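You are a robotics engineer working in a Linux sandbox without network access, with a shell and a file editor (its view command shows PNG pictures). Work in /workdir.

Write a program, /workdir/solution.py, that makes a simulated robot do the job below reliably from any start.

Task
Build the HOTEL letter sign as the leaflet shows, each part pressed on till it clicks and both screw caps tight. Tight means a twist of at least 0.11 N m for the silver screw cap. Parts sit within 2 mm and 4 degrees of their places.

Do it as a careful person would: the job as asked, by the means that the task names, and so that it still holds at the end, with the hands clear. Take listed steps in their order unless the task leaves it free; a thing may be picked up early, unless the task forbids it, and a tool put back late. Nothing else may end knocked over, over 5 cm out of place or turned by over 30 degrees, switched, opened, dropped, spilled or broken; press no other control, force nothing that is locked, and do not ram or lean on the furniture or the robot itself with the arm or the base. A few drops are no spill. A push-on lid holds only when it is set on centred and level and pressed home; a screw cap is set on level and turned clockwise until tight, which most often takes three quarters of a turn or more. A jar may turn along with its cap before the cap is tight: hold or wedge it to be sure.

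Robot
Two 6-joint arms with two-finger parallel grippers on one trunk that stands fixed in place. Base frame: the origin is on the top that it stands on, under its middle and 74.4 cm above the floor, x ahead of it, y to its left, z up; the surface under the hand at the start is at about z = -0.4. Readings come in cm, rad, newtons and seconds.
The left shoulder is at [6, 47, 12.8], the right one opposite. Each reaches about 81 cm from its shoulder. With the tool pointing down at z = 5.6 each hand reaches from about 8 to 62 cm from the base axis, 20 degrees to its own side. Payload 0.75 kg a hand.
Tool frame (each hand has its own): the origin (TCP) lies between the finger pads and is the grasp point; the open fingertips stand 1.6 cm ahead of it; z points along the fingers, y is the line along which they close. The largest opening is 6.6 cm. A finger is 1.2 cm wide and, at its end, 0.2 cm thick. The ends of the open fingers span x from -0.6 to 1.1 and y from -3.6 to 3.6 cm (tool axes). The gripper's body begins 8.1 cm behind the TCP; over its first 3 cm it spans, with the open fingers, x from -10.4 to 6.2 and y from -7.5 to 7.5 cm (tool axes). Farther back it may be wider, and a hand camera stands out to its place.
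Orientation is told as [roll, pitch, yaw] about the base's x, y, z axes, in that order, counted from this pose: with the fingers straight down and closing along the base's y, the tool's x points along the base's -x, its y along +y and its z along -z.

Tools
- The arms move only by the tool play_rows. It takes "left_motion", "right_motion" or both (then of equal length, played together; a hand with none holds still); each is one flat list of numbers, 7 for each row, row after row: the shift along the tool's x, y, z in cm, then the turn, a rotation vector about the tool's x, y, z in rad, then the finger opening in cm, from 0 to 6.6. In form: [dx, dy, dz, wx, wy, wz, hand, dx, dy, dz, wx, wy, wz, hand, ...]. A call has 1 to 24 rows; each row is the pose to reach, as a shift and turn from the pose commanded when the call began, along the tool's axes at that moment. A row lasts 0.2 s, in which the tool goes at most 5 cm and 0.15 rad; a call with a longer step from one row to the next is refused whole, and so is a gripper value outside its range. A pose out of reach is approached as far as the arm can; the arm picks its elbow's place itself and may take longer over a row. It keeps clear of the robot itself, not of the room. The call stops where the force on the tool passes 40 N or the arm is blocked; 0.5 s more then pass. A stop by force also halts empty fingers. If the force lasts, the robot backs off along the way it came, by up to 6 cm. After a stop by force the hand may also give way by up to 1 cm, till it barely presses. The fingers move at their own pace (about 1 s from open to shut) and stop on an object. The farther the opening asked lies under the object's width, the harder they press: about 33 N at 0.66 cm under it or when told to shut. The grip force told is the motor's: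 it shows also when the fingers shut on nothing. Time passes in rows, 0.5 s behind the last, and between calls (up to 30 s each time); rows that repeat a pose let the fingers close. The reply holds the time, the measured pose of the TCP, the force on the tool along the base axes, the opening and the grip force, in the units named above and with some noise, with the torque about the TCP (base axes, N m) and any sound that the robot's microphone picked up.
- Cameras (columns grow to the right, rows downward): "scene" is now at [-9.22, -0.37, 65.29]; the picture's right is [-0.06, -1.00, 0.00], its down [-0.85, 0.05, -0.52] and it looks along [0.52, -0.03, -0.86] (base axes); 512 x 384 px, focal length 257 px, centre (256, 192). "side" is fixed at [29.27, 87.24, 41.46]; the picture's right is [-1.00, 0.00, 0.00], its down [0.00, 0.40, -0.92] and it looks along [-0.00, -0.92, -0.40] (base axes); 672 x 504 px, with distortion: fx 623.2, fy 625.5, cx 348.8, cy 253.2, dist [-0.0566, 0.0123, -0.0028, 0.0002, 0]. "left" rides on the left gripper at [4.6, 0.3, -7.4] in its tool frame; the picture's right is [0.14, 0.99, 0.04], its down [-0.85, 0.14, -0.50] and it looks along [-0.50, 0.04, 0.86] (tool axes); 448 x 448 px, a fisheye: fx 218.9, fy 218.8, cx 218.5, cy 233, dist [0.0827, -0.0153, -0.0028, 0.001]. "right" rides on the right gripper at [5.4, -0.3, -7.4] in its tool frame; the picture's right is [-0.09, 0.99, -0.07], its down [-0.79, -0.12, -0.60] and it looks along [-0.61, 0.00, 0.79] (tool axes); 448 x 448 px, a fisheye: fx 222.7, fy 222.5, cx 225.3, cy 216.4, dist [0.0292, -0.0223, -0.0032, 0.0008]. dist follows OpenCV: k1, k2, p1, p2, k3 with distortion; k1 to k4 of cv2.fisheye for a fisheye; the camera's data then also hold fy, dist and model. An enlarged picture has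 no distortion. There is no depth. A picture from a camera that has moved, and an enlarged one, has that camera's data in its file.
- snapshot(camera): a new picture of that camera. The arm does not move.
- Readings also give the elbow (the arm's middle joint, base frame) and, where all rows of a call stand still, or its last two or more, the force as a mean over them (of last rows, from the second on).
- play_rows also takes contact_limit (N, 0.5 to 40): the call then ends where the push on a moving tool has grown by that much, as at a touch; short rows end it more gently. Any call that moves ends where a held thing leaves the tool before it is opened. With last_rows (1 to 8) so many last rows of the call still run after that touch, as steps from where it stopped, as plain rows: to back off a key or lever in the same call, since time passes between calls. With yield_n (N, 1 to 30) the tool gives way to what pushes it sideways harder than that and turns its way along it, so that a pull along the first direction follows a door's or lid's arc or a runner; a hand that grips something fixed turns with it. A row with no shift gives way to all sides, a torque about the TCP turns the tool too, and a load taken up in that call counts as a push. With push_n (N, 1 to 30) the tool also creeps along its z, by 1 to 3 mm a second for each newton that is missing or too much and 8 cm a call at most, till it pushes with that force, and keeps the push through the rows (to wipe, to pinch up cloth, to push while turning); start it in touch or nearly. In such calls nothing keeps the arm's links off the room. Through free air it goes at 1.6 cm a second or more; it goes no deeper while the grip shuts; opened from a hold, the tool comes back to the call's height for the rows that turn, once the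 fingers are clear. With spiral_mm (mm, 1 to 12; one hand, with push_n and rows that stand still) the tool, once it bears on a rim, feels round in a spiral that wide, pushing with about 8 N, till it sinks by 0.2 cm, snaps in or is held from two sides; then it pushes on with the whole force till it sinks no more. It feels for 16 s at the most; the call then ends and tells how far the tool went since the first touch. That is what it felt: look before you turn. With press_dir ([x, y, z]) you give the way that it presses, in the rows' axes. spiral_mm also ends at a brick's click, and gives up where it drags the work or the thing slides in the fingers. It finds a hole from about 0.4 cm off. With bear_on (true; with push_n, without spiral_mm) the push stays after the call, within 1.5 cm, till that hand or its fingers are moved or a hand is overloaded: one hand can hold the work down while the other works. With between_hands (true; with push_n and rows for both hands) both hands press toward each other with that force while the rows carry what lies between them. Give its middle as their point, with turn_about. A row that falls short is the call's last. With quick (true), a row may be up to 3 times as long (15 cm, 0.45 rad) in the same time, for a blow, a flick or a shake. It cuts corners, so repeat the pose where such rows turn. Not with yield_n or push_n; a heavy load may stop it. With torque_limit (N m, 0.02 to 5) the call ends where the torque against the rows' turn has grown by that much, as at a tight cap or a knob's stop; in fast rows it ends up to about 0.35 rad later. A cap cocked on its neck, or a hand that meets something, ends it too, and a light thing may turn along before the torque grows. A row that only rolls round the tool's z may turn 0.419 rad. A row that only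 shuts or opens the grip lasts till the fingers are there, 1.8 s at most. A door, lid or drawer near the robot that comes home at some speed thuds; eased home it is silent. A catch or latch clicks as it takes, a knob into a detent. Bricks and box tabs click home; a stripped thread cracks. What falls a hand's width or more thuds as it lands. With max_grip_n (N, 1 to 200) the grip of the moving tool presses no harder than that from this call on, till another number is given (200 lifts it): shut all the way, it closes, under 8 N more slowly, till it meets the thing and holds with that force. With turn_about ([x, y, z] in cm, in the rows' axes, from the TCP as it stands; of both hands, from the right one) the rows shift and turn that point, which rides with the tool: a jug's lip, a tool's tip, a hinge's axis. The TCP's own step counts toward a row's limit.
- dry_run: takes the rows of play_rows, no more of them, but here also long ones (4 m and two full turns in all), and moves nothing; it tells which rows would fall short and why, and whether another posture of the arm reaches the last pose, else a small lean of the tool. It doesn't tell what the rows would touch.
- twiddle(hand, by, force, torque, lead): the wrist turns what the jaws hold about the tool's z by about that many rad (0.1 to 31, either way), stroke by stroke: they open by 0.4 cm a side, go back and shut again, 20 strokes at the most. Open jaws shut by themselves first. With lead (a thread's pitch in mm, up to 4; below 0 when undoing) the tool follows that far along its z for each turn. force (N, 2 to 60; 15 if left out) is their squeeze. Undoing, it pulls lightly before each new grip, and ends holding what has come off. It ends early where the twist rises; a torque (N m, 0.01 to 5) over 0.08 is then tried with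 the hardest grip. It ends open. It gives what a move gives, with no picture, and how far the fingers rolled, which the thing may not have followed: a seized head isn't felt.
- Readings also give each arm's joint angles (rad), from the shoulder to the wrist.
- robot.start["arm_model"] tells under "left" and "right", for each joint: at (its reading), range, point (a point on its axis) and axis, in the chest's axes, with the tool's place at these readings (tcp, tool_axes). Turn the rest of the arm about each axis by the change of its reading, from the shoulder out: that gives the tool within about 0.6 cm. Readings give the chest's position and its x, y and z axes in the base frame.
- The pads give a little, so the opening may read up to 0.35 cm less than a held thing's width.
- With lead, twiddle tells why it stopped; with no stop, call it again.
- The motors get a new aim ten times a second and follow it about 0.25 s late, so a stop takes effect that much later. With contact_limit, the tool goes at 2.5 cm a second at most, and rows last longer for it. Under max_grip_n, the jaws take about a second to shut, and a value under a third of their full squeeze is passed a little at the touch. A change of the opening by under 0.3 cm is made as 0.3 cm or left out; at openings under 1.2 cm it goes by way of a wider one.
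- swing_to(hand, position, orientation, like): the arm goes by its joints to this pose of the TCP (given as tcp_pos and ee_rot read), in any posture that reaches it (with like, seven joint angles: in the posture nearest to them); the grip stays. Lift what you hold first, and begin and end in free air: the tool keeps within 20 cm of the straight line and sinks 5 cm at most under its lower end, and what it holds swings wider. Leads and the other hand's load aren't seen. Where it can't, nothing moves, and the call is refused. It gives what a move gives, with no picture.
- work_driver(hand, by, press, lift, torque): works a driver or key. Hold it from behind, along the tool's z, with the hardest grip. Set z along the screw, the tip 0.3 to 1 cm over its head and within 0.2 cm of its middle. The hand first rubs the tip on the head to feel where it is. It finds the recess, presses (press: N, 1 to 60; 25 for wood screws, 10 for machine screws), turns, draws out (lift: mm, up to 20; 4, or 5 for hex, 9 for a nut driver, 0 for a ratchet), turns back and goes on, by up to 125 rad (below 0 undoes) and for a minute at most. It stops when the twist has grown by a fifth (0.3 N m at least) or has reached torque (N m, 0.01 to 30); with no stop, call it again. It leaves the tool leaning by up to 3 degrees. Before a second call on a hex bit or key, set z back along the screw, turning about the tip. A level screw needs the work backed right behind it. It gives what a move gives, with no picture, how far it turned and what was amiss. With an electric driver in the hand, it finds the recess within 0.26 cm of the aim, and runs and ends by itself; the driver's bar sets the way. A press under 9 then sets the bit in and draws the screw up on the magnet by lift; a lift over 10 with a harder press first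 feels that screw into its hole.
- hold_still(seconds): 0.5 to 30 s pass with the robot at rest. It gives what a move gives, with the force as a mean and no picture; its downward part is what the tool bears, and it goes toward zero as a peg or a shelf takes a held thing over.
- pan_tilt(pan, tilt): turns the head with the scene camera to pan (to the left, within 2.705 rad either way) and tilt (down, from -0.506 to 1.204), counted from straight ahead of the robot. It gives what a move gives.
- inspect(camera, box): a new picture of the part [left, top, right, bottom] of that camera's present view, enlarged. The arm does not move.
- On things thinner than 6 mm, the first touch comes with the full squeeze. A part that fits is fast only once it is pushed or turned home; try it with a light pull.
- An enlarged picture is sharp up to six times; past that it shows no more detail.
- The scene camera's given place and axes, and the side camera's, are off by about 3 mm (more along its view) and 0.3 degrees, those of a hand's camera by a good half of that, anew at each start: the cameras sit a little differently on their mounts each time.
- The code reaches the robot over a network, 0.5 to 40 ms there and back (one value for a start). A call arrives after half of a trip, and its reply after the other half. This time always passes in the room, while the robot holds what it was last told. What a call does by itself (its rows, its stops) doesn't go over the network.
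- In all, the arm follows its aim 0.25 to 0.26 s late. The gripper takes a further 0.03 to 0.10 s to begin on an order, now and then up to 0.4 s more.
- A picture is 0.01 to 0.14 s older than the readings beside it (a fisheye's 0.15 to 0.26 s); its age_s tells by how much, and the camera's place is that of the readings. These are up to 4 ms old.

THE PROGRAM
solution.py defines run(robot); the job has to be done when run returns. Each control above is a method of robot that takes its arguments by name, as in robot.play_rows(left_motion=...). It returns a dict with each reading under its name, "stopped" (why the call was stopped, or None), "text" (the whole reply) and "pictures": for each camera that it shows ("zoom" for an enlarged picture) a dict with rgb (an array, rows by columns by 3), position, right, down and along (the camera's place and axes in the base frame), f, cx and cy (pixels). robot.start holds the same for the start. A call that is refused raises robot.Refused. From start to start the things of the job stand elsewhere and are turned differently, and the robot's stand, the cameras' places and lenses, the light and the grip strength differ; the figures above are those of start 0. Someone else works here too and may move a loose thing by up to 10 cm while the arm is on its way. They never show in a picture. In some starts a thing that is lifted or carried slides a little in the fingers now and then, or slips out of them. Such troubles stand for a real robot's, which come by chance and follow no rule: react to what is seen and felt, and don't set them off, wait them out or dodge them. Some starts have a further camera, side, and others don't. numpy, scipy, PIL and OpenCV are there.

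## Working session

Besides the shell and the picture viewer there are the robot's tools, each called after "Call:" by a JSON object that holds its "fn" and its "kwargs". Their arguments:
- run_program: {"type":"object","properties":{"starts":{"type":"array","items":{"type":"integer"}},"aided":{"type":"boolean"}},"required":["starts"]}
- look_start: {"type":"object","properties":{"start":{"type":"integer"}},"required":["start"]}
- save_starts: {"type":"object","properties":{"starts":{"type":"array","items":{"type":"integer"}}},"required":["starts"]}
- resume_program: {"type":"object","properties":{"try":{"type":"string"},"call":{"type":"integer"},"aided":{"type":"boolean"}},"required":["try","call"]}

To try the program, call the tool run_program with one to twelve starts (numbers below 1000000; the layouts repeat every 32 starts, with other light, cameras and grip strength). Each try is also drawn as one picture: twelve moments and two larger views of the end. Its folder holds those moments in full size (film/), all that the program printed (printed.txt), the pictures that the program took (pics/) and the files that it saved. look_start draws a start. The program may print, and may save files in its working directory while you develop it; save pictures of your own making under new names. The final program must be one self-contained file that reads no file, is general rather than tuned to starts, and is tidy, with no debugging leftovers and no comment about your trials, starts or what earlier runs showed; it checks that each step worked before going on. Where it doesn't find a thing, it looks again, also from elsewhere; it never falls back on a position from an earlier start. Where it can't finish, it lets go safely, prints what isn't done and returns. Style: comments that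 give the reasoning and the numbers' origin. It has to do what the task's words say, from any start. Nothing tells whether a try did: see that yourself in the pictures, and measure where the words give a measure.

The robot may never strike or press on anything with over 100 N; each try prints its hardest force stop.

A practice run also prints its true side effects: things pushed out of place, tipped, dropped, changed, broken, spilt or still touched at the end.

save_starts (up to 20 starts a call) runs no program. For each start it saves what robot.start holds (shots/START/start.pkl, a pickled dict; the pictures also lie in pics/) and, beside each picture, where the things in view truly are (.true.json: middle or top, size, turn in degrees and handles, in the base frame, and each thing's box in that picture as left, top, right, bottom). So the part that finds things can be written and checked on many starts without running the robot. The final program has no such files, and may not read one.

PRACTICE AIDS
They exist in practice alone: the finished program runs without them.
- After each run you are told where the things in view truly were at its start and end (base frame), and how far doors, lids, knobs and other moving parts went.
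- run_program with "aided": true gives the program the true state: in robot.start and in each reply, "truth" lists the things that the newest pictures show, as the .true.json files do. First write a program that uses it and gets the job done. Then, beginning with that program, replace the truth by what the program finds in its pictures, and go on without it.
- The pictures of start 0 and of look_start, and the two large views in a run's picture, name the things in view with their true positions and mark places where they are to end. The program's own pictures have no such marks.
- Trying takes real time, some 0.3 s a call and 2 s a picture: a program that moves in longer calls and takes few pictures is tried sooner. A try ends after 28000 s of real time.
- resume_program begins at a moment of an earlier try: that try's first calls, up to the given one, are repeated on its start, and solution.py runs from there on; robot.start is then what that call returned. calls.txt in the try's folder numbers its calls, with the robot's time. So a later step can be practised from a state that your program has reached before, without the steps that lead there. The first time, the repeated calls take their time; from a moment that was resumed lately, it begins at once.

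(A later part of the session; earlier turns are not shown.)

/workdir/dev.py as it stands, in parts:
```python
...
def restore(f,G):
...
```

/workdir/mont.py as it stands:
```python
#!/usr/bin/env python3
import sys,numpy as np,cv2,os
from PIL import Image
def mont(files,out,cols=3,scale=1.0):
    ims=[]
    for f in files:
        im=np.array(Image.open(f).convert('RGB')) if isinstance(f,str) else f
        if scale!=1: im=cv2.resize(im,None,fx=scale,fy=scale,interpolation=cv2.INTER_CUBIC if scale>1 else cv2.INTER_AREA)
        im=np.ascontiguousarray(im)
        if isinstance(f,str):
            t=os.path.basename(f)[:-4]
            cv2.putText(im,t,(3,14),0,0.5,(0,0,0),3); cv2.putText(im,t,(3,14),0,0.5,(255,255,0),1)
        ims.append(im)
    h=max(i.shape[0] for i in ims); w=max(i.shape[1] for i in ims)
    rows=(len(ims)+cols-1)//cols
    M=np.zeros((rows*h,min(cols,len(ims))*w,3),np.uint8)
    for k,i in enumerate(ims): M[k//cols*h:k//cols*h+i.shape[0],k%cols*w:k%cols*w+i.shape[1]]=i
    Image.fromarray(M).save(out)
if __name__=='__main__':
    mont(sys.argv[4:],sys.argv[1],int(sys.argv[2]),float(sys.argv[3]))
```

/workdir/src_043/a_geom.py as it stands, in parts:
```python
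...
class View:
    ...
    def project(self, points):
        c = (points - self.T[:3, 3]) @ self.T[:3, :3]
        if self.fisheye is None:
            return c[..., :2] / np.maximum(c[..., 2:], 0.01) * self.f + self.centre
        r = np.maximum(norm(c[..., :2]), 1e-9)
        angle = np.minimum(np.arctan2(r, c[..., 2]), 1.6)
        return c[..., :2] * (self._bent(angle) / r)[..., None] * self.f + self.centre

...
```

```bash
cd /workdir && ./seg 045_start176 860 1010 | cut -c1-220 | head -90; cat t29.py; cat dev.py
```

```text
 865 lower [-.13 -.09 .48 -0 0 -0] [-.02 .05 .09 -0 -.01 -0] [-2.2 -4.9 9.3]
 869 #94 look .93/1030 [-.03 .02 .03] STANDS 1.00 [-.03 .02 .13 -.01 -0 -0]
 874 lower [-3.1 -5.3 12.4]
 875 HEARD snap None [-3.2 -1.6 18.9]
 875 push 18 [30.37 -3.81 4.55] [-3.2 -1.6 18.9]
 876 push 0 [30.36 -3.8 4.58] [-2.2 -2.5 -.9]
 878 MOVE face O right [43.14 -10.21 .95] -> [29.77 3.26 4.03] seat lean 0 0 w 5.27 cost .5 wall 1052
 881 #95 look .90/714 [-.06 -.05 -.07] part .93 [.03 -.07 .01 -0 0 -0] 
 895 #96 look .80/434 [.03 -.01 0] took True .99 w 5.13 miss [-.02 .13 -.13]
 898 HEARD None stopped in row 10 (right hand): the held thing left the tool; the commanded pose is now the measured one [2.4 2.6 .7]
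 898 MISHAP stopped in row 10 (right hand): the held thing left the tool; the commanded pose is now the measured one
 905 #97 SURVEY missing [] scale .942 [29.03 -4.13 1.49]
 905 MOVE face O right [39.73 -5.69 .95] -> [29.77 3.32 4.03] seat lean 0 0 w 5.27 cost .6 wall 1083
 914 #98 look .91/761 [.05 .08 .13] part .98 [.05 -.03 -.01 -0 0 -0] 
 924 #99 look .85/425 [-.02 -.02 -.14] took True .99 w 5.13 miss [-.08 .07 -.06]
 927 HEARD None stopped in row 12 (right hand): the held thing left the tool; the commanded pose is now the measured one [3.7 4.6 .9]
 927 MISHAP stopped in row 12 (right hand): the held thing left the tool; the commanded pose is now the measured one
 935 #100 SURVEY missing [] scale .942 [29.03 -4.13 1.49]
 935 MOVE face E right [33.81 -44.11 .56] -> [30.83 -11.34 4.03] seat lean 7 0 w 1.60 cost 1.3 wall 1116
 947 #101 look .90/419 [-.1 .06 .11] part .94 [-.06 -.02 -.01 -.01 -0 -0] 
 954 #102 look .89/157 [.03 -.05 .01] took True .97 w 1.48 miss [-.08 .03 -.09]
 958 #103 look .96/577 [-.05 -.04 -.06] hold .94 [.02 -0 .04 -0 0 0] w 1.48
 961 #104 look .95/582 [.02 .02 -.02] hold .92 [-0 0 -.01 0 -.01 -0] w 1.48
 967 lower [.01 -.04 .62 -0 -.01 -0] [.01 -.04 .11 -.01 -.01 0] [-1.9 -3.3 7.1]
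 973 #105 look .90/933 [-.01 .03 -.04] STANDS .98 [0 -.02 .13 -0 0 -.01]
 978 lower [-4 -6 10.7]
 979 HEARD snap None [-.4 2.6 17.8]
 979 push 18 [30.74 -11.13 4.58] [-.4 2.6 17.8]
 980 push 0 [30.62 -11.09 4.61] [-1.2 -1 -.3]
 982 MOVE face L right [42.26 -20.18 .95] -> [31.37 -18.7 4.03] seat lean 0 0 w 1.79 cost 1.5 wall 1159
 984 #106 look .83/502 [0 -.03 -.03] part .96 [.06 0 -0 -0 -0 .01] 
 995 #107 look .84/273 [-.02 -.01 -.01] took True .98 w 1.66 miss [-.03 -.01 -.05]
 997 #108 look .89/939 [.03 .05 -.01] hold 1.00 [.01 -0 .29 -.01 -.06 0] w 1.66
1000 #109 look .90/697 [-.03 .04 -.06] hold .99 [-0 -0 .03 0 -.01 0] w 1.66
1009 lower [-.11 .03 .61 0 -0 -0] [-.05 .01 .09 -.01 -.01 0] [-1.2 -.9 6.1]
from dev import *
import dev,types
exec(load(*'abcdefgh'))
np.set_printoptions(precision=2,suppress=True,linewidth=200)
def mkarms(start=0):
    s=pickle.load(open('shots/%d/start.pkl'%start,'rb'))
    return [types.SimpleNamespace(name=n,shunned=[],chain=Chain(s['arm_model'][n],np.array(s['chest position']))) for n in('left','right')]
arms=mkarms()
if __name__=='__main__':
  b,v=dev.restore('runs/025_start55/131s.pkl',globals())
  for p in b.loose:
    print(p.kind,p.T)
    G=Grasps(p.shape,p.kind,p.letter,b.scale); rel=b.relief(p); tools=p.T@G.poses
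    st=arms[0].chain.strain(tools); lean=np.degrees(np.arccos(-tools[:,2,2])); ok=np.isfinite(st)&(lean<69)
    e=rel.headroom(apply(p.T,G.ends),.125); r=rel.headroom(apply(p.T,G.rest),1.25)
    print(len(st),ok.sum(),(ok&(e>.2)).sum(),(ok&(r>.8)).sum(),((e>.2)&(r>.8)).sum())
    m=(e>.2)&(r>.8); print(np.c_[lean,arms[0].chain.angles(tools)][m][::8][:12]); print(arms[0].chain.limits.T)
import json,glob,pickle,numpy as np,cv2,os
from PIL import Image
from mont import mont
np.set_printoptions(precision=3,suppress=True,linewidth=170)
def pic(path):
    path=path[:-4] if path.endswith('.png') else path
    d=json.load(open(path+'.json'))
    for k in('position','right','down','along','dist'):
        if k in d: d[k]=np.array(d[k],float)
    d['rgb']=np.array(Image.open(path+'.png').convert('RGB')); d['path']=path; return d
def truth(start):
    T={}
    for f in sorted(glob.glob(f'/workdir/shots/{start}/pics/*.true.json')):
        for t in json.load(open(f))['things']: T[(t['name'],tuple(t['centre']))]=t
    return list(T.values())
def save(n,im): Image.fromarray(np.clip(im,0,255).astype(np.uint8)).save('/workdir/v/'+n+'.png')
def stitch(tiles):
    cx=max(t['cx'] for t in tiles); cy=max(t['cy'] for t in tiles)
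    W=int(max(cx-t['cx'] for t in tiles))+512; H=int(max(cy-t['cy'] for t in tiles))+384
    acc=np.zeros((H,W,4),np.float32)
    for t in tiles:
        M=np.float32([[1,0,cx-t['cx']],[0,1,cy-t['cy']]])
        acc+=cv2.warpAffine(np.dstack([t['rgb'],np.ones((384,512))]).astype(np.float32),M,(W,H))
    d=dict(tiles[0]); d.update(cx=cx,cy=cy,rgb=(acc[...,:3]/np.maximum(acc[...,3:],1e-6)).astype(np.uint8)); return d
def load(*names):
    return '\n'.join(open(f).read() for f in sorted(glob.glob('/workdir/src/*.py')) if not names or os.path.basename(f)[0] in names)
def draw(view,pts,k=2,im=None,col=(255,0,0)):
    if im is None: im=cv2.resize(view.rgb,None,fx=k,fy=k,interpolation=cv2.INTER_CUBIC).clip(0,255).astype('u1')
    for u in (view.project(pts)+.5)*k-.5:
        if 0<=u[0]<im.shape[1]-1 and 0<=u[1]<im.shape[0]-1: im[int(u[1]):int(u[1])+2,int(u[0]):int(u[0])+2]=col
    return im
def surveys():
    for d in sorted(glob.glob('/workdir/runs/00[45]_*')):
        if d.endswith('005_start0'): continue
        yield int(d.split('start')[1]),[pic(f) for f in sorted(glob.glob(d+'/pics/*zoom.png'))[:8]]
def restore(f,G):
    v,T,k,grey,cl,(L,S)=pickle.load(open(f,'rb')); w=G['View'].__new__(G['View']); vars(w).update(v); w.rgb=np.float32(w.rgb)
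    Body,Relief=G['Body'],G['Relief']; b=G['Bench'].__new__(G['Bench']); key=round(k,6)
    if key not in restore.c:
        sh=G['kit_shapes'](k); room=G['surroundings'](T,k); restore.c[key]=(sh,room,Relief(-9,[Body(sh['mat',''],T,'mat')]+room).heights)
    b.shapes,b.room,b.floor=restore.c[key]; b.scale=k; b.grey=grey; b.refuted=[]; b.plate=Body(b.shapes['plate',''],T,'plate'); b.mat=Body(b.shapes['mat',''],T,'mat'); b.level=T[2,3]-1.1*k
    b.cluttered=np.unpackbits(cl).reshape(680,1120); b.loose,b.seated=[[Body(b.shapes[a,c],P,a,c) for a,c,P in X] for X in(L,S)]
    for p in b.seated:
        x=G['apply'](G['inv'](T),p.T[:3,3])[0]; p.fast=True; p.seat=0 if p.kind=='bar' else int(x>0) if p.kind=='cap' else int(round(x/7.8/k))+2
    s0=os.path.dirname(f)+'/001s.pkl'
    if s0 not in restore.c:
        w0=G['View'].__new__(G['View']); vars(w0).update(pickle.load(open(s0,'rb'))[0]); w0.rgb=np.float32(w0.rgb)
        restore.c[s0]=G['grey_patches'](w0,grey)
    b.patches,b.colours=restore.c[s0]
    return b,w
restore.c={}
```

```bash
cd /workdir && ./seg 045_start176 1010 1200 | cut -c1-200 | head -50; ls runs/045_start176/*survey.jpg | head -12; cat crop; cat crop2; ls runs/045_start176/film
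```

```text
1015 #110 look .92/767 [.02 -.04 -.02] STANDS .97 [.04 0 .16 .01 .01 -.01]
1020 lower [-3 -3.4 12.6]
1021 push 18 [30.93 -18.51 4.64] [-1.4 1.8 17.2]
1023 HEARD snap None [-2.2 1.8 26.2]
1023 push 24 [30.94 -18.55 4.57] [-2.2 1.8 26.2]
1024 push 0 [30.83 -18.54 4.64] [-.4 -.5 -.4]
1025 MOVE face H right [49.66 -36.76 .95] -> [15.44 -2.25 .13] stage lean 0 0 w 5.27 cost 2.7 wall 1202
1029 #111 look .91/282 [.04 -.04 .1] part .99 [.01 -.01 -.01 -0 0 -0] 
1036 #112 look .92/228 [.04 .02 .04] took True .97 w 5.13 miss [.02 .02 -.1]
1040 #113 look .88/398 [-.03 .07 .03] hold .94 [-0 -.01 -.01 -.01 .01 0] w 5.13
1045 lower [-1.2 -5.2 6.3]
1048 MOVE face H left [15.46 -2.43 .13] -> [29.25 10.66 4.04] seat lean 0 0 w 5.27 cost .1 wall 1220
1058 #114 look .88/799 [.05 0 .05] part .93 [-.03 0 .02 0 -0 0] 
1069 #115 look .90/650 [.08 -.02 .05] took True .96 w 5.13 miss [.03 -.17 .13]
1073 #116 look .91/767 [-.02 .04 -.08] hold .98 [.02 -0 .01 .02 .01 -.01] w 5.13
1076 #117 look .91/705 [0 -0 -.05] hold .97 [-0 -0 -0 0 0 -0] w 5.13
1084 lower [-.02 .04 .61 0 0 -0] [.01 -0 .06 -.01 .01 -0] [-1.1 2.2 9.9]
1088 #118 look .91/832 [.01 .01 -.06] STANDS .92 [-.01 -.03 .12 -.02 -.01 0]
1093 lower [-2.1 3.8 10.4]
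1095 HEARD snap None [.2 .2 17.3]
1095 push 18 [29.4 10.49 4.56] [.2 .2 17.3]
1096 push 0 [29.41 10.48 4.58] [.2 -1 3.7]
1097 MOVE face O right [34.55 .23 3.86] -> [43.17 3.82 4.23] stage lean 61 40 w 5.27 cost 19.8 wall 1263
1106 #119 look .90/791 [.03 .02 -.02] part .48 [-.18 -.08 -.13 -.2 .2 .33] 
1106 #119 look .90/791 [.03 .02 -.02] took None .36/0.50 w 6.60 miss [.76 -.42 5.83]
1106 MISHAP the part isn't where it was
1114 #120 SURVEY missing [('face' 'O')] scale .942 [29.04 -4.13 1.49]
1114 #121 SURVEY missing [('face' 'O')] scale .942 [29.05 -4.11 1.48]
1128 #123 SURVEY missing [('face' 'O')] scale .942 [29.05 -4.11 1.48]
1132 #125 SURVEY missing [('face' 'O')] scale .942 [29.05 -4.11 1.48]
1136 #126 look .88/936 [-.13 .1 -.08] part .47 [-.03 -0 0 0 -0 -0] 
1136 #127 SURVEY missing [('face' 'O')] scale .942 [29.05 -4.11 1.48]
1143 #129 SURVEY missing [('face' 'O')] scale .942 [29.05 -4.11 1.48]
1150 #131 SURVEY missing [('face' 'O')] scale .942 [29.05 -4.11 1.48]
1156 #133 SURVEY missing [('face' 'O')] scale .942 [29.05 -4.11 1.48]
1160 #135 SURVEY missing [('face' 'O')] scale .942 [29.05 -4.11 1.48]
1167 #137 SURVEY missing [('face' 'O')] scale .942 [29.05 -4.11 1.48]
1167 MISHAP a part is nowhere to be seen
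1176 #138 SURVEY missing [('face' 'O')] scale .942 [29.04 -4.13 1.49]
1176 #139 SURVEY missing [('face' 'O')] scale .942 [29.05 -4.11 1.48]
1189 #141 SURVEY missing [('face' 'O')] scale .942 [29.05 -4.11 1.48]
1192 #143 SURVEY missing [('face' 'O')] scale .942 [29.05 -4.11 1.48]
1197 #145 SURVEY missing [('face' 'O')] scale .942 [29.05 -4.11 1.48]
runs/045_start176/001survey.jpg
runs/045_start176/015survey.jpg
runs/045_start176/097survey.jpg
runs/045_start176/100survey.jpg
runs/045_start176/120survey.jpg
runs/045_start176/121survey.jpg
runs/045_start176/123survey.jpg
runs/045_start176/125survey.jpg
runs/045_start176/127survey.jpg
runs/045_start176/129survey.jpg
runs/045_start176/131survey.jpg
runs/045_start176/133survey.jpg
#!/usr/bin/env python3
# crop RUN n n n ... : montage of the middles of dumped hand views
import sys,glob,cv2,numpy as np
sys.path.insert(0,'/workdir'); from mont import mont
ims=[]
for a in sys.argv[1:]:
    if '_' in a: d=a; continue
    f=sorted(glob.glob('/workdir/runs/%s/%03d*.jpg'%(d,int(a))))[-1]; im=cv2.imread(f)[...,::-1]
    im=np.ascontiguousarray(im[170:630,220:680]); cv2.putText(im,f.split('/')[-1][:-4],(3,16),0,.6,(0,255,0),2); ims.append(im)
mont(ims,'/workdir/v/a.png',3 if len(ims)<7 else 4,1 if len(ims)<7 else .75)
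#!/usr/bin/env python3
# crop2 RUN n n n ... : tight crops round the fingertips
import sys,glob,cv2,numpy as np
sys.path.insert(0,'/workdir'); from mont import mont
ims=[]
for a in sys.argv[1:]:
    if '_' in a: d=a; continue
    f=glob.glob('/workdir/runs/%s/%03d*.jpg'%(d,int(a)))[0]; im=cv2.imread(f)[...,::-1]
    im=np.ascontiguousarray(im[230:510,320:580]); cv2.putText(im,f.split('/')[-1][:-4],(3,16),0,.6,(0,255,0),2); ims.append(im)
mont(ims,'/workdir/v/a.png',5,1)
00_0s.png
01_985s.png
02_1547s.png
03_2033s.png
04_2402s.png
05_2610s.png
06_2822s.png
07_3014s.png
08_3106s.png
09_3250s.png
10_3337s.png
11_3427s.png
```

```bash
cd /workdir && cat > t63.py <<'E'
from t29 import *
import t29
ims=[]
for n in ('100s','121s'):
    b,v=dev.restore('runs/045_start176/%s.pkl'%n,vars(t29))
    c=np.int32(v.project(np.array([[33,0,4.]]))[0])
    ims.append(cv2.resize(v.rgb[c[1]-110:c[1]+110,c[0]-140:c[0]+140],None,fx=2,fy=2,interpolation=cv2.INTER_CUBIC).clip(0,255).astype('u1'))
for f in glob.glob('runs/045_start176/119*.jpg')[:1]+glob.glob('runs/045_start176/126*.jpg')[:1]:
    im=cv2.imread(f)[...,::-1]; ims.append(np.ascontiguousarray(im[190:630,170:730]))
mont(ims,'v/a.png',2,1)
E
python3 t63.py
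```

```text
(no output)
```

View /workdir/v/a.png

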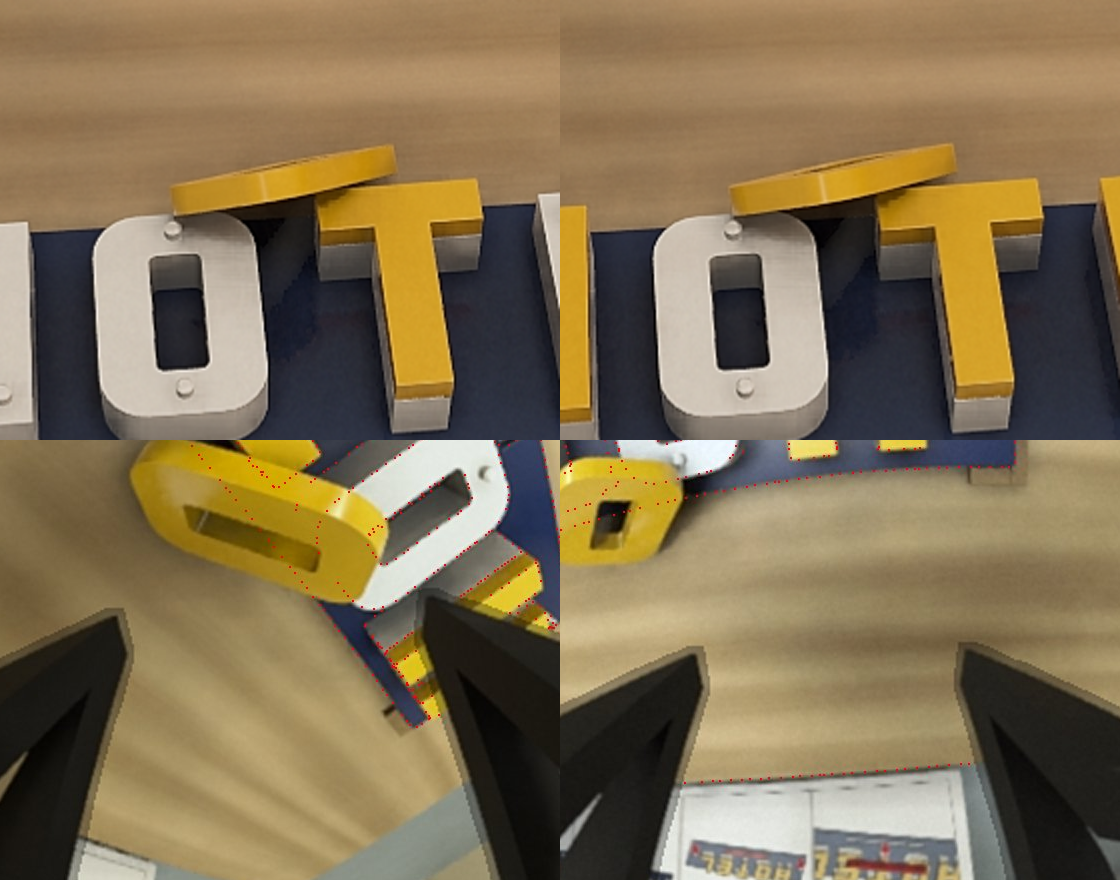

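```bash
cd /workdir && cat src/c_fit.py src/i_job.py
```

```text
# --------------------------------------------------------------------------
# Fitting shapes to the edges in pictures
# --------------------------------------------------------------------------

def hidden(eye, points, bodies):
    """Which points have one of the bodies between them and the eye."""
    out = np.zeros(len(points), bool)
    # The rays end 0.5 mm early, so that a face doesn't hide its own edge.
    ways = unit(points - eye)
    rays = points - eye - 0.05 * ways
    for body in bodies:
        near = np.flatnonzero(norm(np.cross(ways, body.T[:3, 3] - eye)) < body.shape.radius)
        if len(near):
            out[near] |= body.entry(eye, rays[near]) < 1
    return out


def visible_edges(view, bodies, others=(), spacing=3.0):
    """Points and tangents of the bodies' edges that the view can show."""
    eye, points, tangents = view.T[:3, 3], [], []
    for body in bodies:
        shape, R = body.shape, body.T[:3, :3]
        p, t, normals = body.points(), shape.tangents @ R.T, shape.normals @ R.T
        sight = unit(eye - p)
        front = np.einsum("nfi,ni->nf", normals, sight) > 0
        outline, crease = front[:, 0] != front[:, 1], front.all(1)
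        keep = np.select([shape.kinds == OUTER, shape.kinds == SMOOTH],
                         [outline | crease, outline], crease)
        pixels = view.project(p)
        along = view.project(p + t) - pixels
        # Thin the points to the spacing (golden-ratio steps spread them evenly).
        keep &= np.arange(len(p)) * 0.618034 % 1 < norm(along) / spacing
        keep &= view.shows(pixels)
        # The two edges of a face that looks 1 to 3 px wide blur into one
        # between them, so neither is used.
        across = (view.project(p[:, None] + 0.1 * shape.spans @ R.T) - pixels[:, None]) * 10
        width = abs(np.einsum("nfi,ni->nf", across, unit(along)[:, ::-1] * [1, -1]))
        keep &= ~(front & (width > 1) & (width < 3)).any(1) | (shape.kinds >= SMOOTH)
        keep[keep] = ~hidden(eye, p[keep], list(bodies) + list(others))
        if shape.bevel:
            corner = normals.sum(1) * (shape.kinds == OUTER)[:, None]
            side = unit(np.cross(t, sight))
            side *= np.sign((side * corner).sum(1))[:, None]
            p = p + shape.bevel * (np.where(outline[:, None], side, unit(corner)) - corner)
        points.append(p[keep])
        tangents.append(unit(t[keep]))
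    return np.vstack(points), np.vstack(tangents)


def in_picture(view, points, tangents):
    pixels = view.project(points)
    return pixels, unit(view.project(points + 0.01 * tangents) - pixels)


def edge_rates(view, T, points, tangents):
    """As in_picture, and how fast each edge moves sideways as T shifts and turns."""
    pixels, along = in_picture(view, points, tangents)
    shifts = (view.project(points[:, None] + 0.01 * np.eye(3)) - pixels[:, None]) * 100
    rate = np.einsum("nki,ni->nk", shifts, along[:, ::-1] * [1, -1])
    return pixels, along, np.c_[rate, np.cross(points - T[:3, 3], rate)]


def nearest_edges(view, pixels, along, reach):
    """For each point, the offset (px) to the likeliest edge across it, and its strength."""
    across = along[:, ::-1] * [1, -1]
    offsets = np.arange(-reach - 2, reach + 2.1, 0.5)
    spots = (pixels[:, None, None] + offsets[:, None, None] * across[:, None, None]
             + np.array([-1.5, 0, 1.5])[:, None] * along[:, None, None])
    profile = view.sample(spots).mean(2)
    slope = norm(profile[:, 4:] + profile[:, 3:-1] - profile[:, 1:-3] - profile[:, :-4]) / 3
    before, here, after = slope[:, :-2], slope[:, 1:-1], slope[:, 2:]
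    place = offsets[3:-3] + 0.25 * (before - after) / np.minimum(before + after - 2 * here, -1e-6)
    # Edges count by their contrast, so that shade doesn't weaken them.
    contrast = here / (profile.mean((1, 2))[:, None] + 30)
    strength = contrast ** 2 / (contrast ** 2 + 0.06 ** 2) * (here >= before) * (here > after)
    best = (strength * contrast ** 0.3 * np.exp(-(place / reach) ** 2)).argmax(1)
    rows = np.arange(len(best))
    return np.clip(place[rows, best], -reach - 1, reach + 1), strength[rows, best]


class Fit:
    """A pose, its inverse covariance, and how well edges (by their directions) agree with it:
    the number of points that do, their share, and their share in the worst direction."""

    def __init__(self, T, information, along, agreement):
        self.T, self.information, self.count = T, information, agreement.sum()
        self.score = self.count / max(len(agreement), 1)
        weights = (along @ np.transpose(circle(0, 0, 1))) ** 4
        self.worst = ((agreement @ weights + 0.2) / (weights.sum(0) + 0.2)).min()


def refine(view, points, tangents, T, prior, stiffness, reaches=(5, 4, 3, 2, 2, 2)):
    """Moves the pose T until its edges, given in its own frame, lie on those in the picture.
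    The stiffness is the inverse covariance of gap(prior, T)."""
    if not len(points):
        return Fit(prior, np.zeros((6, 6)), np.zeros((0, 2)), np.zeros(0))
    for reach in reaches:
        pixels, along, rate = edge_rates(view, T, apply(T, points), tangents @ T[:3, :3].T)
        offset, strength = nearest_edges(view, pixels, along, reach)
        strength = strength * view.shows(pixels)
        # A point is taken as good to 1 px: neighbours share most of their error.
        weighted = rate.T * strength / (1 + (offset / (0.55 * reach)) ** 2) ** 2
        T = moved(T, np.linalg.solve(weighted @ rate + stiffness, weighted @ offset + stiffness @ gap(T, prior)))
    return Fit(T, weighted @ rate, along, np.minimum(1, 1.5 * strength) * np.exp(-(offset / 1.3) ** 4))


def doubled(along):
    x, y = along[..., 0], along[..., 1]
    return np.stack([x * x - y * y, 2 * x * y], -1)


def spread(shift, turn, axes=np.eye(3)):
    """A pose's covariance from standard deviations (one number, or one for each axis)."""
    root = np.kron(np.eye(2), axes[:3, :3]) * np.r_[np.broadcast_to(shift, 3), np.broadcast_to(turn, 3)]
    return root @ root.T


def match(view, T, points, tangents, covariance, tries=4):
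    """Like refine, but first combs through all poses that the covariance allows."""
    prior, starts = T, [T]
    some = np.linspace(0, len(points) - 1, min(len(points), 120)).astype(int)
    arms, t = points[some] @ T[:3, :3].T, tangents[some] @ T[:3, :3].T
    if len(some) >= 6:
        # Find the six independent ways to be off, and how many pixels each makes.
        root = np.linalg.cholesky(covariance)
        rate = edge_rates(view, T, arms + T[:3, 3], t)[2] @ root
        _, pixels, ways = np.linalg.svd(rate / np.sqrt(len(some)), full_matrices=False)
        # Cover 2.5 standard deviations either way at about 2 px.
        count, random = int(np.prod(np.maximum(1, 2.5 * pixels))), np.random.default_rng(0)
        if count > 3:
            draws = random.uniform(-2.5, 2.5, (2 * min(count, 12000), 6)) * (pixels > 0.4)
            # Where those would be too many, it closes in on the best, to so many pixels.
            for width in (0, 5, 3, 2) if count > 12000 else (0,):
                if width:
                    draws = np.repeat(draws[np.argsort(scores)[-50:]], 120, 0)
                    draws += random.normal(0, np.minimum(0.7, 0.5 * width / pixels), draws.shape)
                steps = draws @ ways @ root.T
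                scores = np.concatenate([agreements(view, T[:3, 3], arms, t, chunk)
                                         for chunk in np.array_split(steps, len(steps) // 1000 + 1)])
            for _ in range(tries):
                best = scores.argmax()
                if scores[best] > 0:
                    starts.append(moved(T, steps[best]))
                scores[norm((draws - draws[best]) * pixels) < 2.5] = -1
    stiffness = np.linalg.inv(covariance)
    fits = [refine(view, points, tangents, start, prior, stiffness) for start in starts]
    return max(fits, key=lambda f: f.count - gap(prior, f.T) @ stiffness @ gap(prior, f.T) / 2)


def agreements(view, origin, arms, tangents, steps):
    """How well edges lie along the picture's after each of many small steps."""
    turns = steps[:, None, 3:]
    swing = np.cross(turns, arms)
    points = origin + steps[:, None, :3] + arms + swing + np.cross(turns, swing) / 2
    pixels, along = in_picture(view, points, tangents + np.cross(turns, tangents))
    return (view.sample(pixels, view.field) * doubled(along)).sum(2).mean(1)


def own_edges(view, body, others):
    """A body's visible edges in its own frame."""
    points, tangents = visible_edges(view, [body], others)
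    return apply(inv(body.T), points), tangents @ body.T[:3, :3]


def fit_body(view, body, others, covariance):
    """Fits a body's pose; a second pass takes the edges that show from where it then is."""
    T = match(view, body.T, *own_edges(view, body, others), covariance).T
    return refine(view, *own_edges(view, body.at(T), others), T, body.T, np.linalg.inv(covariance), (3, 2, 2))


# --------------------------------------------------------------------------
# Handling the parts
# --------------------------------------------------------------------------

# How far above its seat a part first touches: the depth of the slot or the
# groove, the height of the module, the pegs or the stud.
ENTRY = dict(module=SIZE["slot_z"], block=SIZE["module_z"] - SIZE["slot_z"], face=SIZE["peg_z"],
             bar=SIZE["groove_z"], cap=SIZE["stud_z"])
TIGHT = 0.11                                       # N m, as the task gives it


class Fitter:
    """Takes, carries, inserts and fastens parts. One arm works while the other rests."""

    def __init__(self, robot, arms, bench):
        self.robot, self.arms, self.bench, self.arm = robot, arms, bench, None

    def use(self, arm):
        """Puts the working arm to rest and takes another, or none."""
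        if self.arm and self.arm is not arm:
            self.arm.travel(self.arm.rest, self.bench.relief(), WIDEST)
            self.arm.stops = 0
        self.arm = arm

    def calibrate(self, arm):
        """Looks at the sign from several poses, first from a height that no error can bridge."""
        self.use(arm)
        bench, shoulder, mounted = self.bench, arm.chain.shoulder, False
        side = np.sign(shoulder[1])
        way = (bench.plate.T[:3, 3] + (0, 15 * side, 0) - shoulder) * [1, 1, 0]
        x, y, _ = shoulder + unit(way) * np.clip(norm(way), 32, 48)
        for dx, height, yaw, lean in ((0, 20, 0, 0), (4, 15, -0.9, 0.1), (9, 11, 0.7, -0.2)):
            turn = spun("y", lean) @ spun("z", yaw * side) @ DOWN
            arm.go([pose((x + dx, y, bench.level + height), turn)], WIDEST, 4.0)
            mounted = mounted or arm.find_mount()
            arm.look(bench.things())
        if not arm.calibrated:
            raise Mishap("the hand camera doesn't see the bench as it should")

    def look_at(self, part):
        return self.arm.look(self.bench.things(part) + [self.bench.mat], [part])

    def take(self, move):
        """Picks a part up, unless a closer look calls for another plan."""
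        self.use(move.arm)
        arm, bench, part = move.arm, self.bench, move.part
        # The first look is from above, whatever the grasp: a grazing view misjudges distance.
        axis = np.cross((part.T @ move.grasp)[:3, 2], -UP)
        upright = np.r_[0, 0, 0, unit(axis) * max(0, np.arcsin(norm(axis)) - 0.35)]
        arm.travel(backed(moved(part.T, upright) @ move.grasp, 4.5), bench.relief(), WIDEST)
        found, score = bench.find_again(self.look_at(part), part)
        if score < least_score(part.kind) - 0.05:
            bench.refute(part)
            raise Mishap("the part isn't where it was")
        change = gap(part.T, found.T)
        part.T, part.tops = found.T, found.tops
        if norm(change[:3]) > 0.5 or norm(change[3:]) > 0.2:
            return False
        if upright.any():
            arm.go([backed(part.T @ move.grasp, 4.5)])
        self.close_on(move, spread((0.12, 0.12, 0.03), (0.005, 0.005, 0.03)))
        return True

    def close_on(self, move, covariance):
        """Takes a last look from 2 cm, goes down and shuts the fingers."""
        arm, part = move.arm, move.part
        opening = opening_for(move, self.bench.relief(part))
        for _ in range(3):
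            arm.settle(backed(part.T @ move.grasp, 2), 0.25, 2, opening)
            fit = fit_body(self.look_at(part), part, self.bench.things(part), covariance)
            if fit.score < least_score(part.kind) - 0.2:
                raise Mishap("the part has just been moved")
            part.T = fit.T
            if arm.settle(part.T @ move.grasp, 0.13, 3, give_up=0.6) < 0.35:
                break
        else:
            raise Mishap("the fingers don't get round the part")
        arm.play([arm.aim], 0)
        # The pads give by about 1 mm.
        if abs(arm.width + 0.1 - move.width) > 0.25:
            raise Mishap("the fingers didn't get the part")
        # Closing has centred and aligned it.
        slide = gap(inv(move.grasp), inv(arm.T) @ part.T) * [1, 0, 1, 0, 1, 0]
        arm.held, arm.hold, arm.grip = part, moved(inv(move.grasp), slide), arm.width
        part.seat = None

    def hand_over(self, place, move):
        """Holds the part out, for the other hand to take."""
        giver, bench = self.arm, self.bench
        self.carry(place)
        self.check_hold()
        self.arm = move.arm
        self.arm.travel(backed(move.part.T @ move.grasp, 6), bench.relief(), move.width + SLACK)
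        self.look_at(move.part)
        self.close_on(move, spread((0.2, 0.2, 0.03), 0.02, self.arm.T))
        giver.release(6)
        giver.travel(giver.rest, bench.relief(), WIDEST)

    def carry(self, T):
        """Brings the held part to a pose."""
        self.arm.travel(T @ inv(self.arm.hold), self.bench.relief(self.arm.held))

    def check_hold(self):
        """Looks where the hand is, and how the part sits in it."""
        arm, bench, part = self.arm, self.bench, self.arm.held
        if arm.width < arm.grip - 0.5:
            raise Mishap("the part has slipped out")
        part.T = arm.T @ arm.hold
        near_sign = bench.plate.distance(part.T[:3, 3]) < 7
        view = arm.look(bench.sign() if near_sign else bench.things(part) + [bench.mat], bench.loose)
        view.T = inv(arm.T) @ arm.calibration.poses(arm.q)[1]
        # Between the fingers it can slide along the tool's x and z, and turn about y. The
        # depth of the narrow bar and caps shows only to 3 mm, worse than the grasp gave it.
        depth = 0.02 if part.kind in ("bar", "cap") else 0.15
        fit = fit_body(view, part.at(arm.hold), [], spread((0.15, 0.05, depth), (0.03, 0.05, 0.02)))
        if fit.score < 0.85:
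            depth = depth if part.kind == "bar" else 0.45
            slid = fit_body(view, part.at(arm.hold), [], spread((0.45, 0.05, depth), (0.03, 0.15, 0.02)))
            fit = slid if slid.score > fit.score + 0.1 else fit
        if fit.score < 0.4:
            raise Mishap("the part doesn't sit in the fingers as it should")
        arm.hold, part.T = fit.T, arm.T @ fit.T

    def set_down(self, T):
        """Lets the held part go at a pose just below it."""
        arm, part = self.arm, self.arm.held
        if norm(gap(T, levelled(T))) > 0.1:
            # It is to tip upright by itself; the next look tells whether it has.
            arm.settle(T @ inv(arm.hold), 0.12, 3)
            part.tops = np.array([0.2, 0, 0, 0])
        else:
            arm.settle(raised(T, 0.3) @ inv(arm.hold), 0.3, 1)
            arm.lower(0.3, 0)
        part.T = levelled(arm.T @ arm.hold)
        part.T = raised(part.T, -self.bench.relief(part).headroom(part.points()))
        arm.release()

    def put_away(self):
        """Sets the held part down on one of the nearest free places that the hand can get to."""
        arm, part = self.arm, self.arm.held
        part.T, relief = arm.T @ arm.hold, self.bench.relief(part)
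        places = np.array([T for T, _ in free_places(part, relief, self.bench.level)])
        tools = places @ inv(arm.hold)
        room = relief.headroom(apply(tools, np.vstack(hand_points(arm.grip + SLACK))), 1.25)
        cost = (arm.chain.strain(tools) + 100 * ramp(room, 0.1, -0.1) + 5 * tools[:, 2, 2]
                + 0.05 * norm(places[:, :3, 3] - part.T[:3, 3]) + np.random.rand(len(places)))
        self.carry(raised(places[cost.argmin()], 2))
        self.set_down(places[cost.argmin()])

    def insert(self, seat):
        """Sets the held part on its seat so that it sinks in. The play is only 0.3 mm."""
        arm, part = self.arm, self.arm.held
        entry = ENTRY[part.kind] * self.bench.scale
        rim = raised(seat, entry)
        if part.kind == "bar":
            # Too long to drop in all at once, it is tilted to dip in with one corner.
            along, front = seat[:3, 1] * np.sign(apply(inv(arm.hold), TIP)[1]), -self.bench.plate.T[:3, 1]
            rim = moved(rim, np.r_[0.2 * UP - 0.6 * along - 0.3 * front,
                                   np.cross(UP, 0.02 * along + 0.13 * front)])
        self.carry(raised(rim, 2))
        self.check_hold()
        # Each try pushes the part a little up between the fingers, so it seems to sink less.
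        # A cap has to sink further, or it would tip off the stud.
        for sunk in (0.3,) * 3 if part.kind == "cap" else (0.2, 0.15, 0.1, 0.05):
            arm.settle(raised(rim, 0.45) @ inv(arm.hold), 0.2, 2)
            self.check_hold()
            arm.settle(arm.above(rim @ inv(arm.hold), 0.15), 0.1, 3)
            arm.lower(arm.offset_from(seat)[2] - entry + 0.3, 2)
            if part.kind == "bar":
                inside = self.slide_into_corner(seat, front, along)
            else:
                # On the rim, it is stirred until it drops in. Not so a block:
                # 3 N sideways lever the module under it out of its slot.
                if part.kind == "cap" or arm.offset_from(seat)[2] > entry - 0.22 and part.kind != "block":
                    arm.stir()
                inside = arm.offset_from(seat)[2] < entry - sunk and norm(arm.offset_from(seat)[:2]) < 0.3
            if inside or self.robot.clicks:
                return
        raise Mishap("the part doesn't go in")

    def slide_into_corner(self, seat, front, along):
        """Slides the bar's low corner to the groove's front wall and along it to the end,
        where the rest can drop in. Tells whether both walls have stopped it."""
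        arm = self.arm
        arm.slide(np.linspace(0.2 * front, 1.6 * front, 8) + 0.2 * ROUND[:8])
        for stroke in range(10):
            before = arm.offset_from(seat)
            if abs(before @ front) > 0.4 or before @ along > 0.8:
                break
            arm.slide(np.linspace(0.1 * along, 0.4 * along, 5) + 0.25 * (ROUND[1:6] - ROUND[0]))
            # Friction alone reads up to 6 N, more as it breaks away; 12 N would shift the mat.
            if stroke and -arm.force @ along > 8 and (arm.offset_from(seat) - before) @ along < 0.12:
                arm.play([arm.aim_for(arm.q)])
                arm.lower(0.3, 2)
                return True
        return False

    def seen_in_seat(self, part):
        """The pose in which the hand camera sees an inserted part; None if it isn't in its seat."""
        view = self.arm.look(self.bench.sign(part), self.bench.loose + [part])
        fit = fit_body(view, part, self.bench.sign(part), spread((0.1, 0.1, 0.2), 0.03))
        off = part.at(fit.T).points() - part.points()
        if fit.score > 0.68 and norm(off[:, :2]).max() < 0.35 and abs(off[:, 2].mean()) < ENTRY[part.kind] - 0.1:
            return fit.T
        return None

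    def stands_out(self, part):
        """How far an inserted part is above its seat."""
        T = self.seen_in_seat(part)
        if T is None:
            part.doubts, part.bottomed = part.doubts + 1, False
            raise Mishap("the part isn't in its seat")
        return (T - part.T)[2, 3]

    def go_above(self, part):
        """Brings the fingertips of the hand that is better placed over a seated part."""
        scale = self.bench.scale
        self.use(min(self.arms, key=lambda arm: pressing_pose(arm, part, part.T, scale)[0]
                     + (arm is not self.arm)))
        _, tool, opening = pressing_pose(self.arm, part, part.T, scale)
        self.arm.travel(raised(tool, 2.6), self.bench.relief(), opening)
        return tool

    def press_home(self, part, clicks):
        """Presses on an inserted part with the fingertips, harder and harder until it clicks.

        Pressing from the grip would do worse: the fingers slide from about 22 N
        on, and they twist the part, which levers out the one beneath.
        """
        tool = self.go_above(part)
        arm, high = self.arm, max(self.stands_out(part), 0.15)  # the catch bears 1.5 mm before home
        arm.settle(arm.above(raised(tool, high), 0.35), 0.2, 3)
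        arm.lower(high + 0.2, 3)
        aim, force = arm.aim_for(arm.q), 3
        part.doubts += 1
        # Catches take up to 25 N, friction in the joints some more; at 40 N the robot stops.
        for goal in (18, 24, 29, 33, 36, 39, 42):
            if self.robot.clicks < clicks and norm(arm.force) < 33 and high > -0.5:
                arm.push(-np.outer(np.r_[np.linspace(force, goal, 4)[1:], goal], UP), aim)
                force, high = goal, (arm.T - tool)[2, 3]
                part.bottomed = abs(high) < 0.15
        arm.push(-np.outer(np.linspace(force, 0, 4)[1:], UP), aim)
        arm.go([raised(tool, 2.6)])

    def screw_on(self, cap):
        """Turns a cap clockwise, stroke by stroke, until it is tight. The stops hold the plate."""
        if not (self.arm and self.arm.held):
            self.go_above(cap)
        arm, earlier, width = self.arm, len(cap.twists), 2 * cap.shape.half[0]

        def hand(roll, tool=cap.T @ pose(turn=DOWN) @ pose((0.1, 0, 0) - TIP)):
            """That pose of the tool, turned about the stud until the wrist has this roll."""
            return cap.T @ flat(0, 0, 0, arm.calibration.angles(tool)[5] - roll) @ inv(cap.T) @ tool

        def tight():
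            # While the cap runs free, the reading is the wrist's own friction, 0.1 N m at
            # most, with a noise of 0.03. A weak grip slips on the cap at little over TIGHT.
            net = np.array(cap.twists[earlier:]) - min(0.1, np.median(cap.twists[:24] or 0))
            return net[-2:].sum() / 2 > TIGHT + 0.07 or net[-8:].sum() / 8 > TIGHT

        # The thread has nearly four turns, a stroke 0.8 of one.
        for _ in range(10):
            if not arm.held:
                arm.go([raised(hand(roll), 1.6) for roll in (arm.q[5], 0, -2.6)], width + SLACK)
                arm.settle(raised(hand(-2.6), 1.6), 0.25, 2)
                self.stands_out(cap)
                cap.doubts = 0
                if arm.settle(hand(-2.6), 0.1, 3, give_up=0.6) > 0.35:
                    continue                       # a finger has come down on top of it
                arm.play([arm.aim], 0)
                if arm.width < width - 0.35:
                    raise Mishap("the fingers didn't get the cap")
            roll, tool = arm.q[5], raised(arm.T, -0.1)
            while roll < 2.4 and not tight():
                roll += 0.42
                arm.go([hand(roll, tool)])
                cap.twists.append(arm.torque[2])
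            arm.release(1.5)
            if tight():
                break
        return tight() and self.stands_out(cap) < 0.35
```

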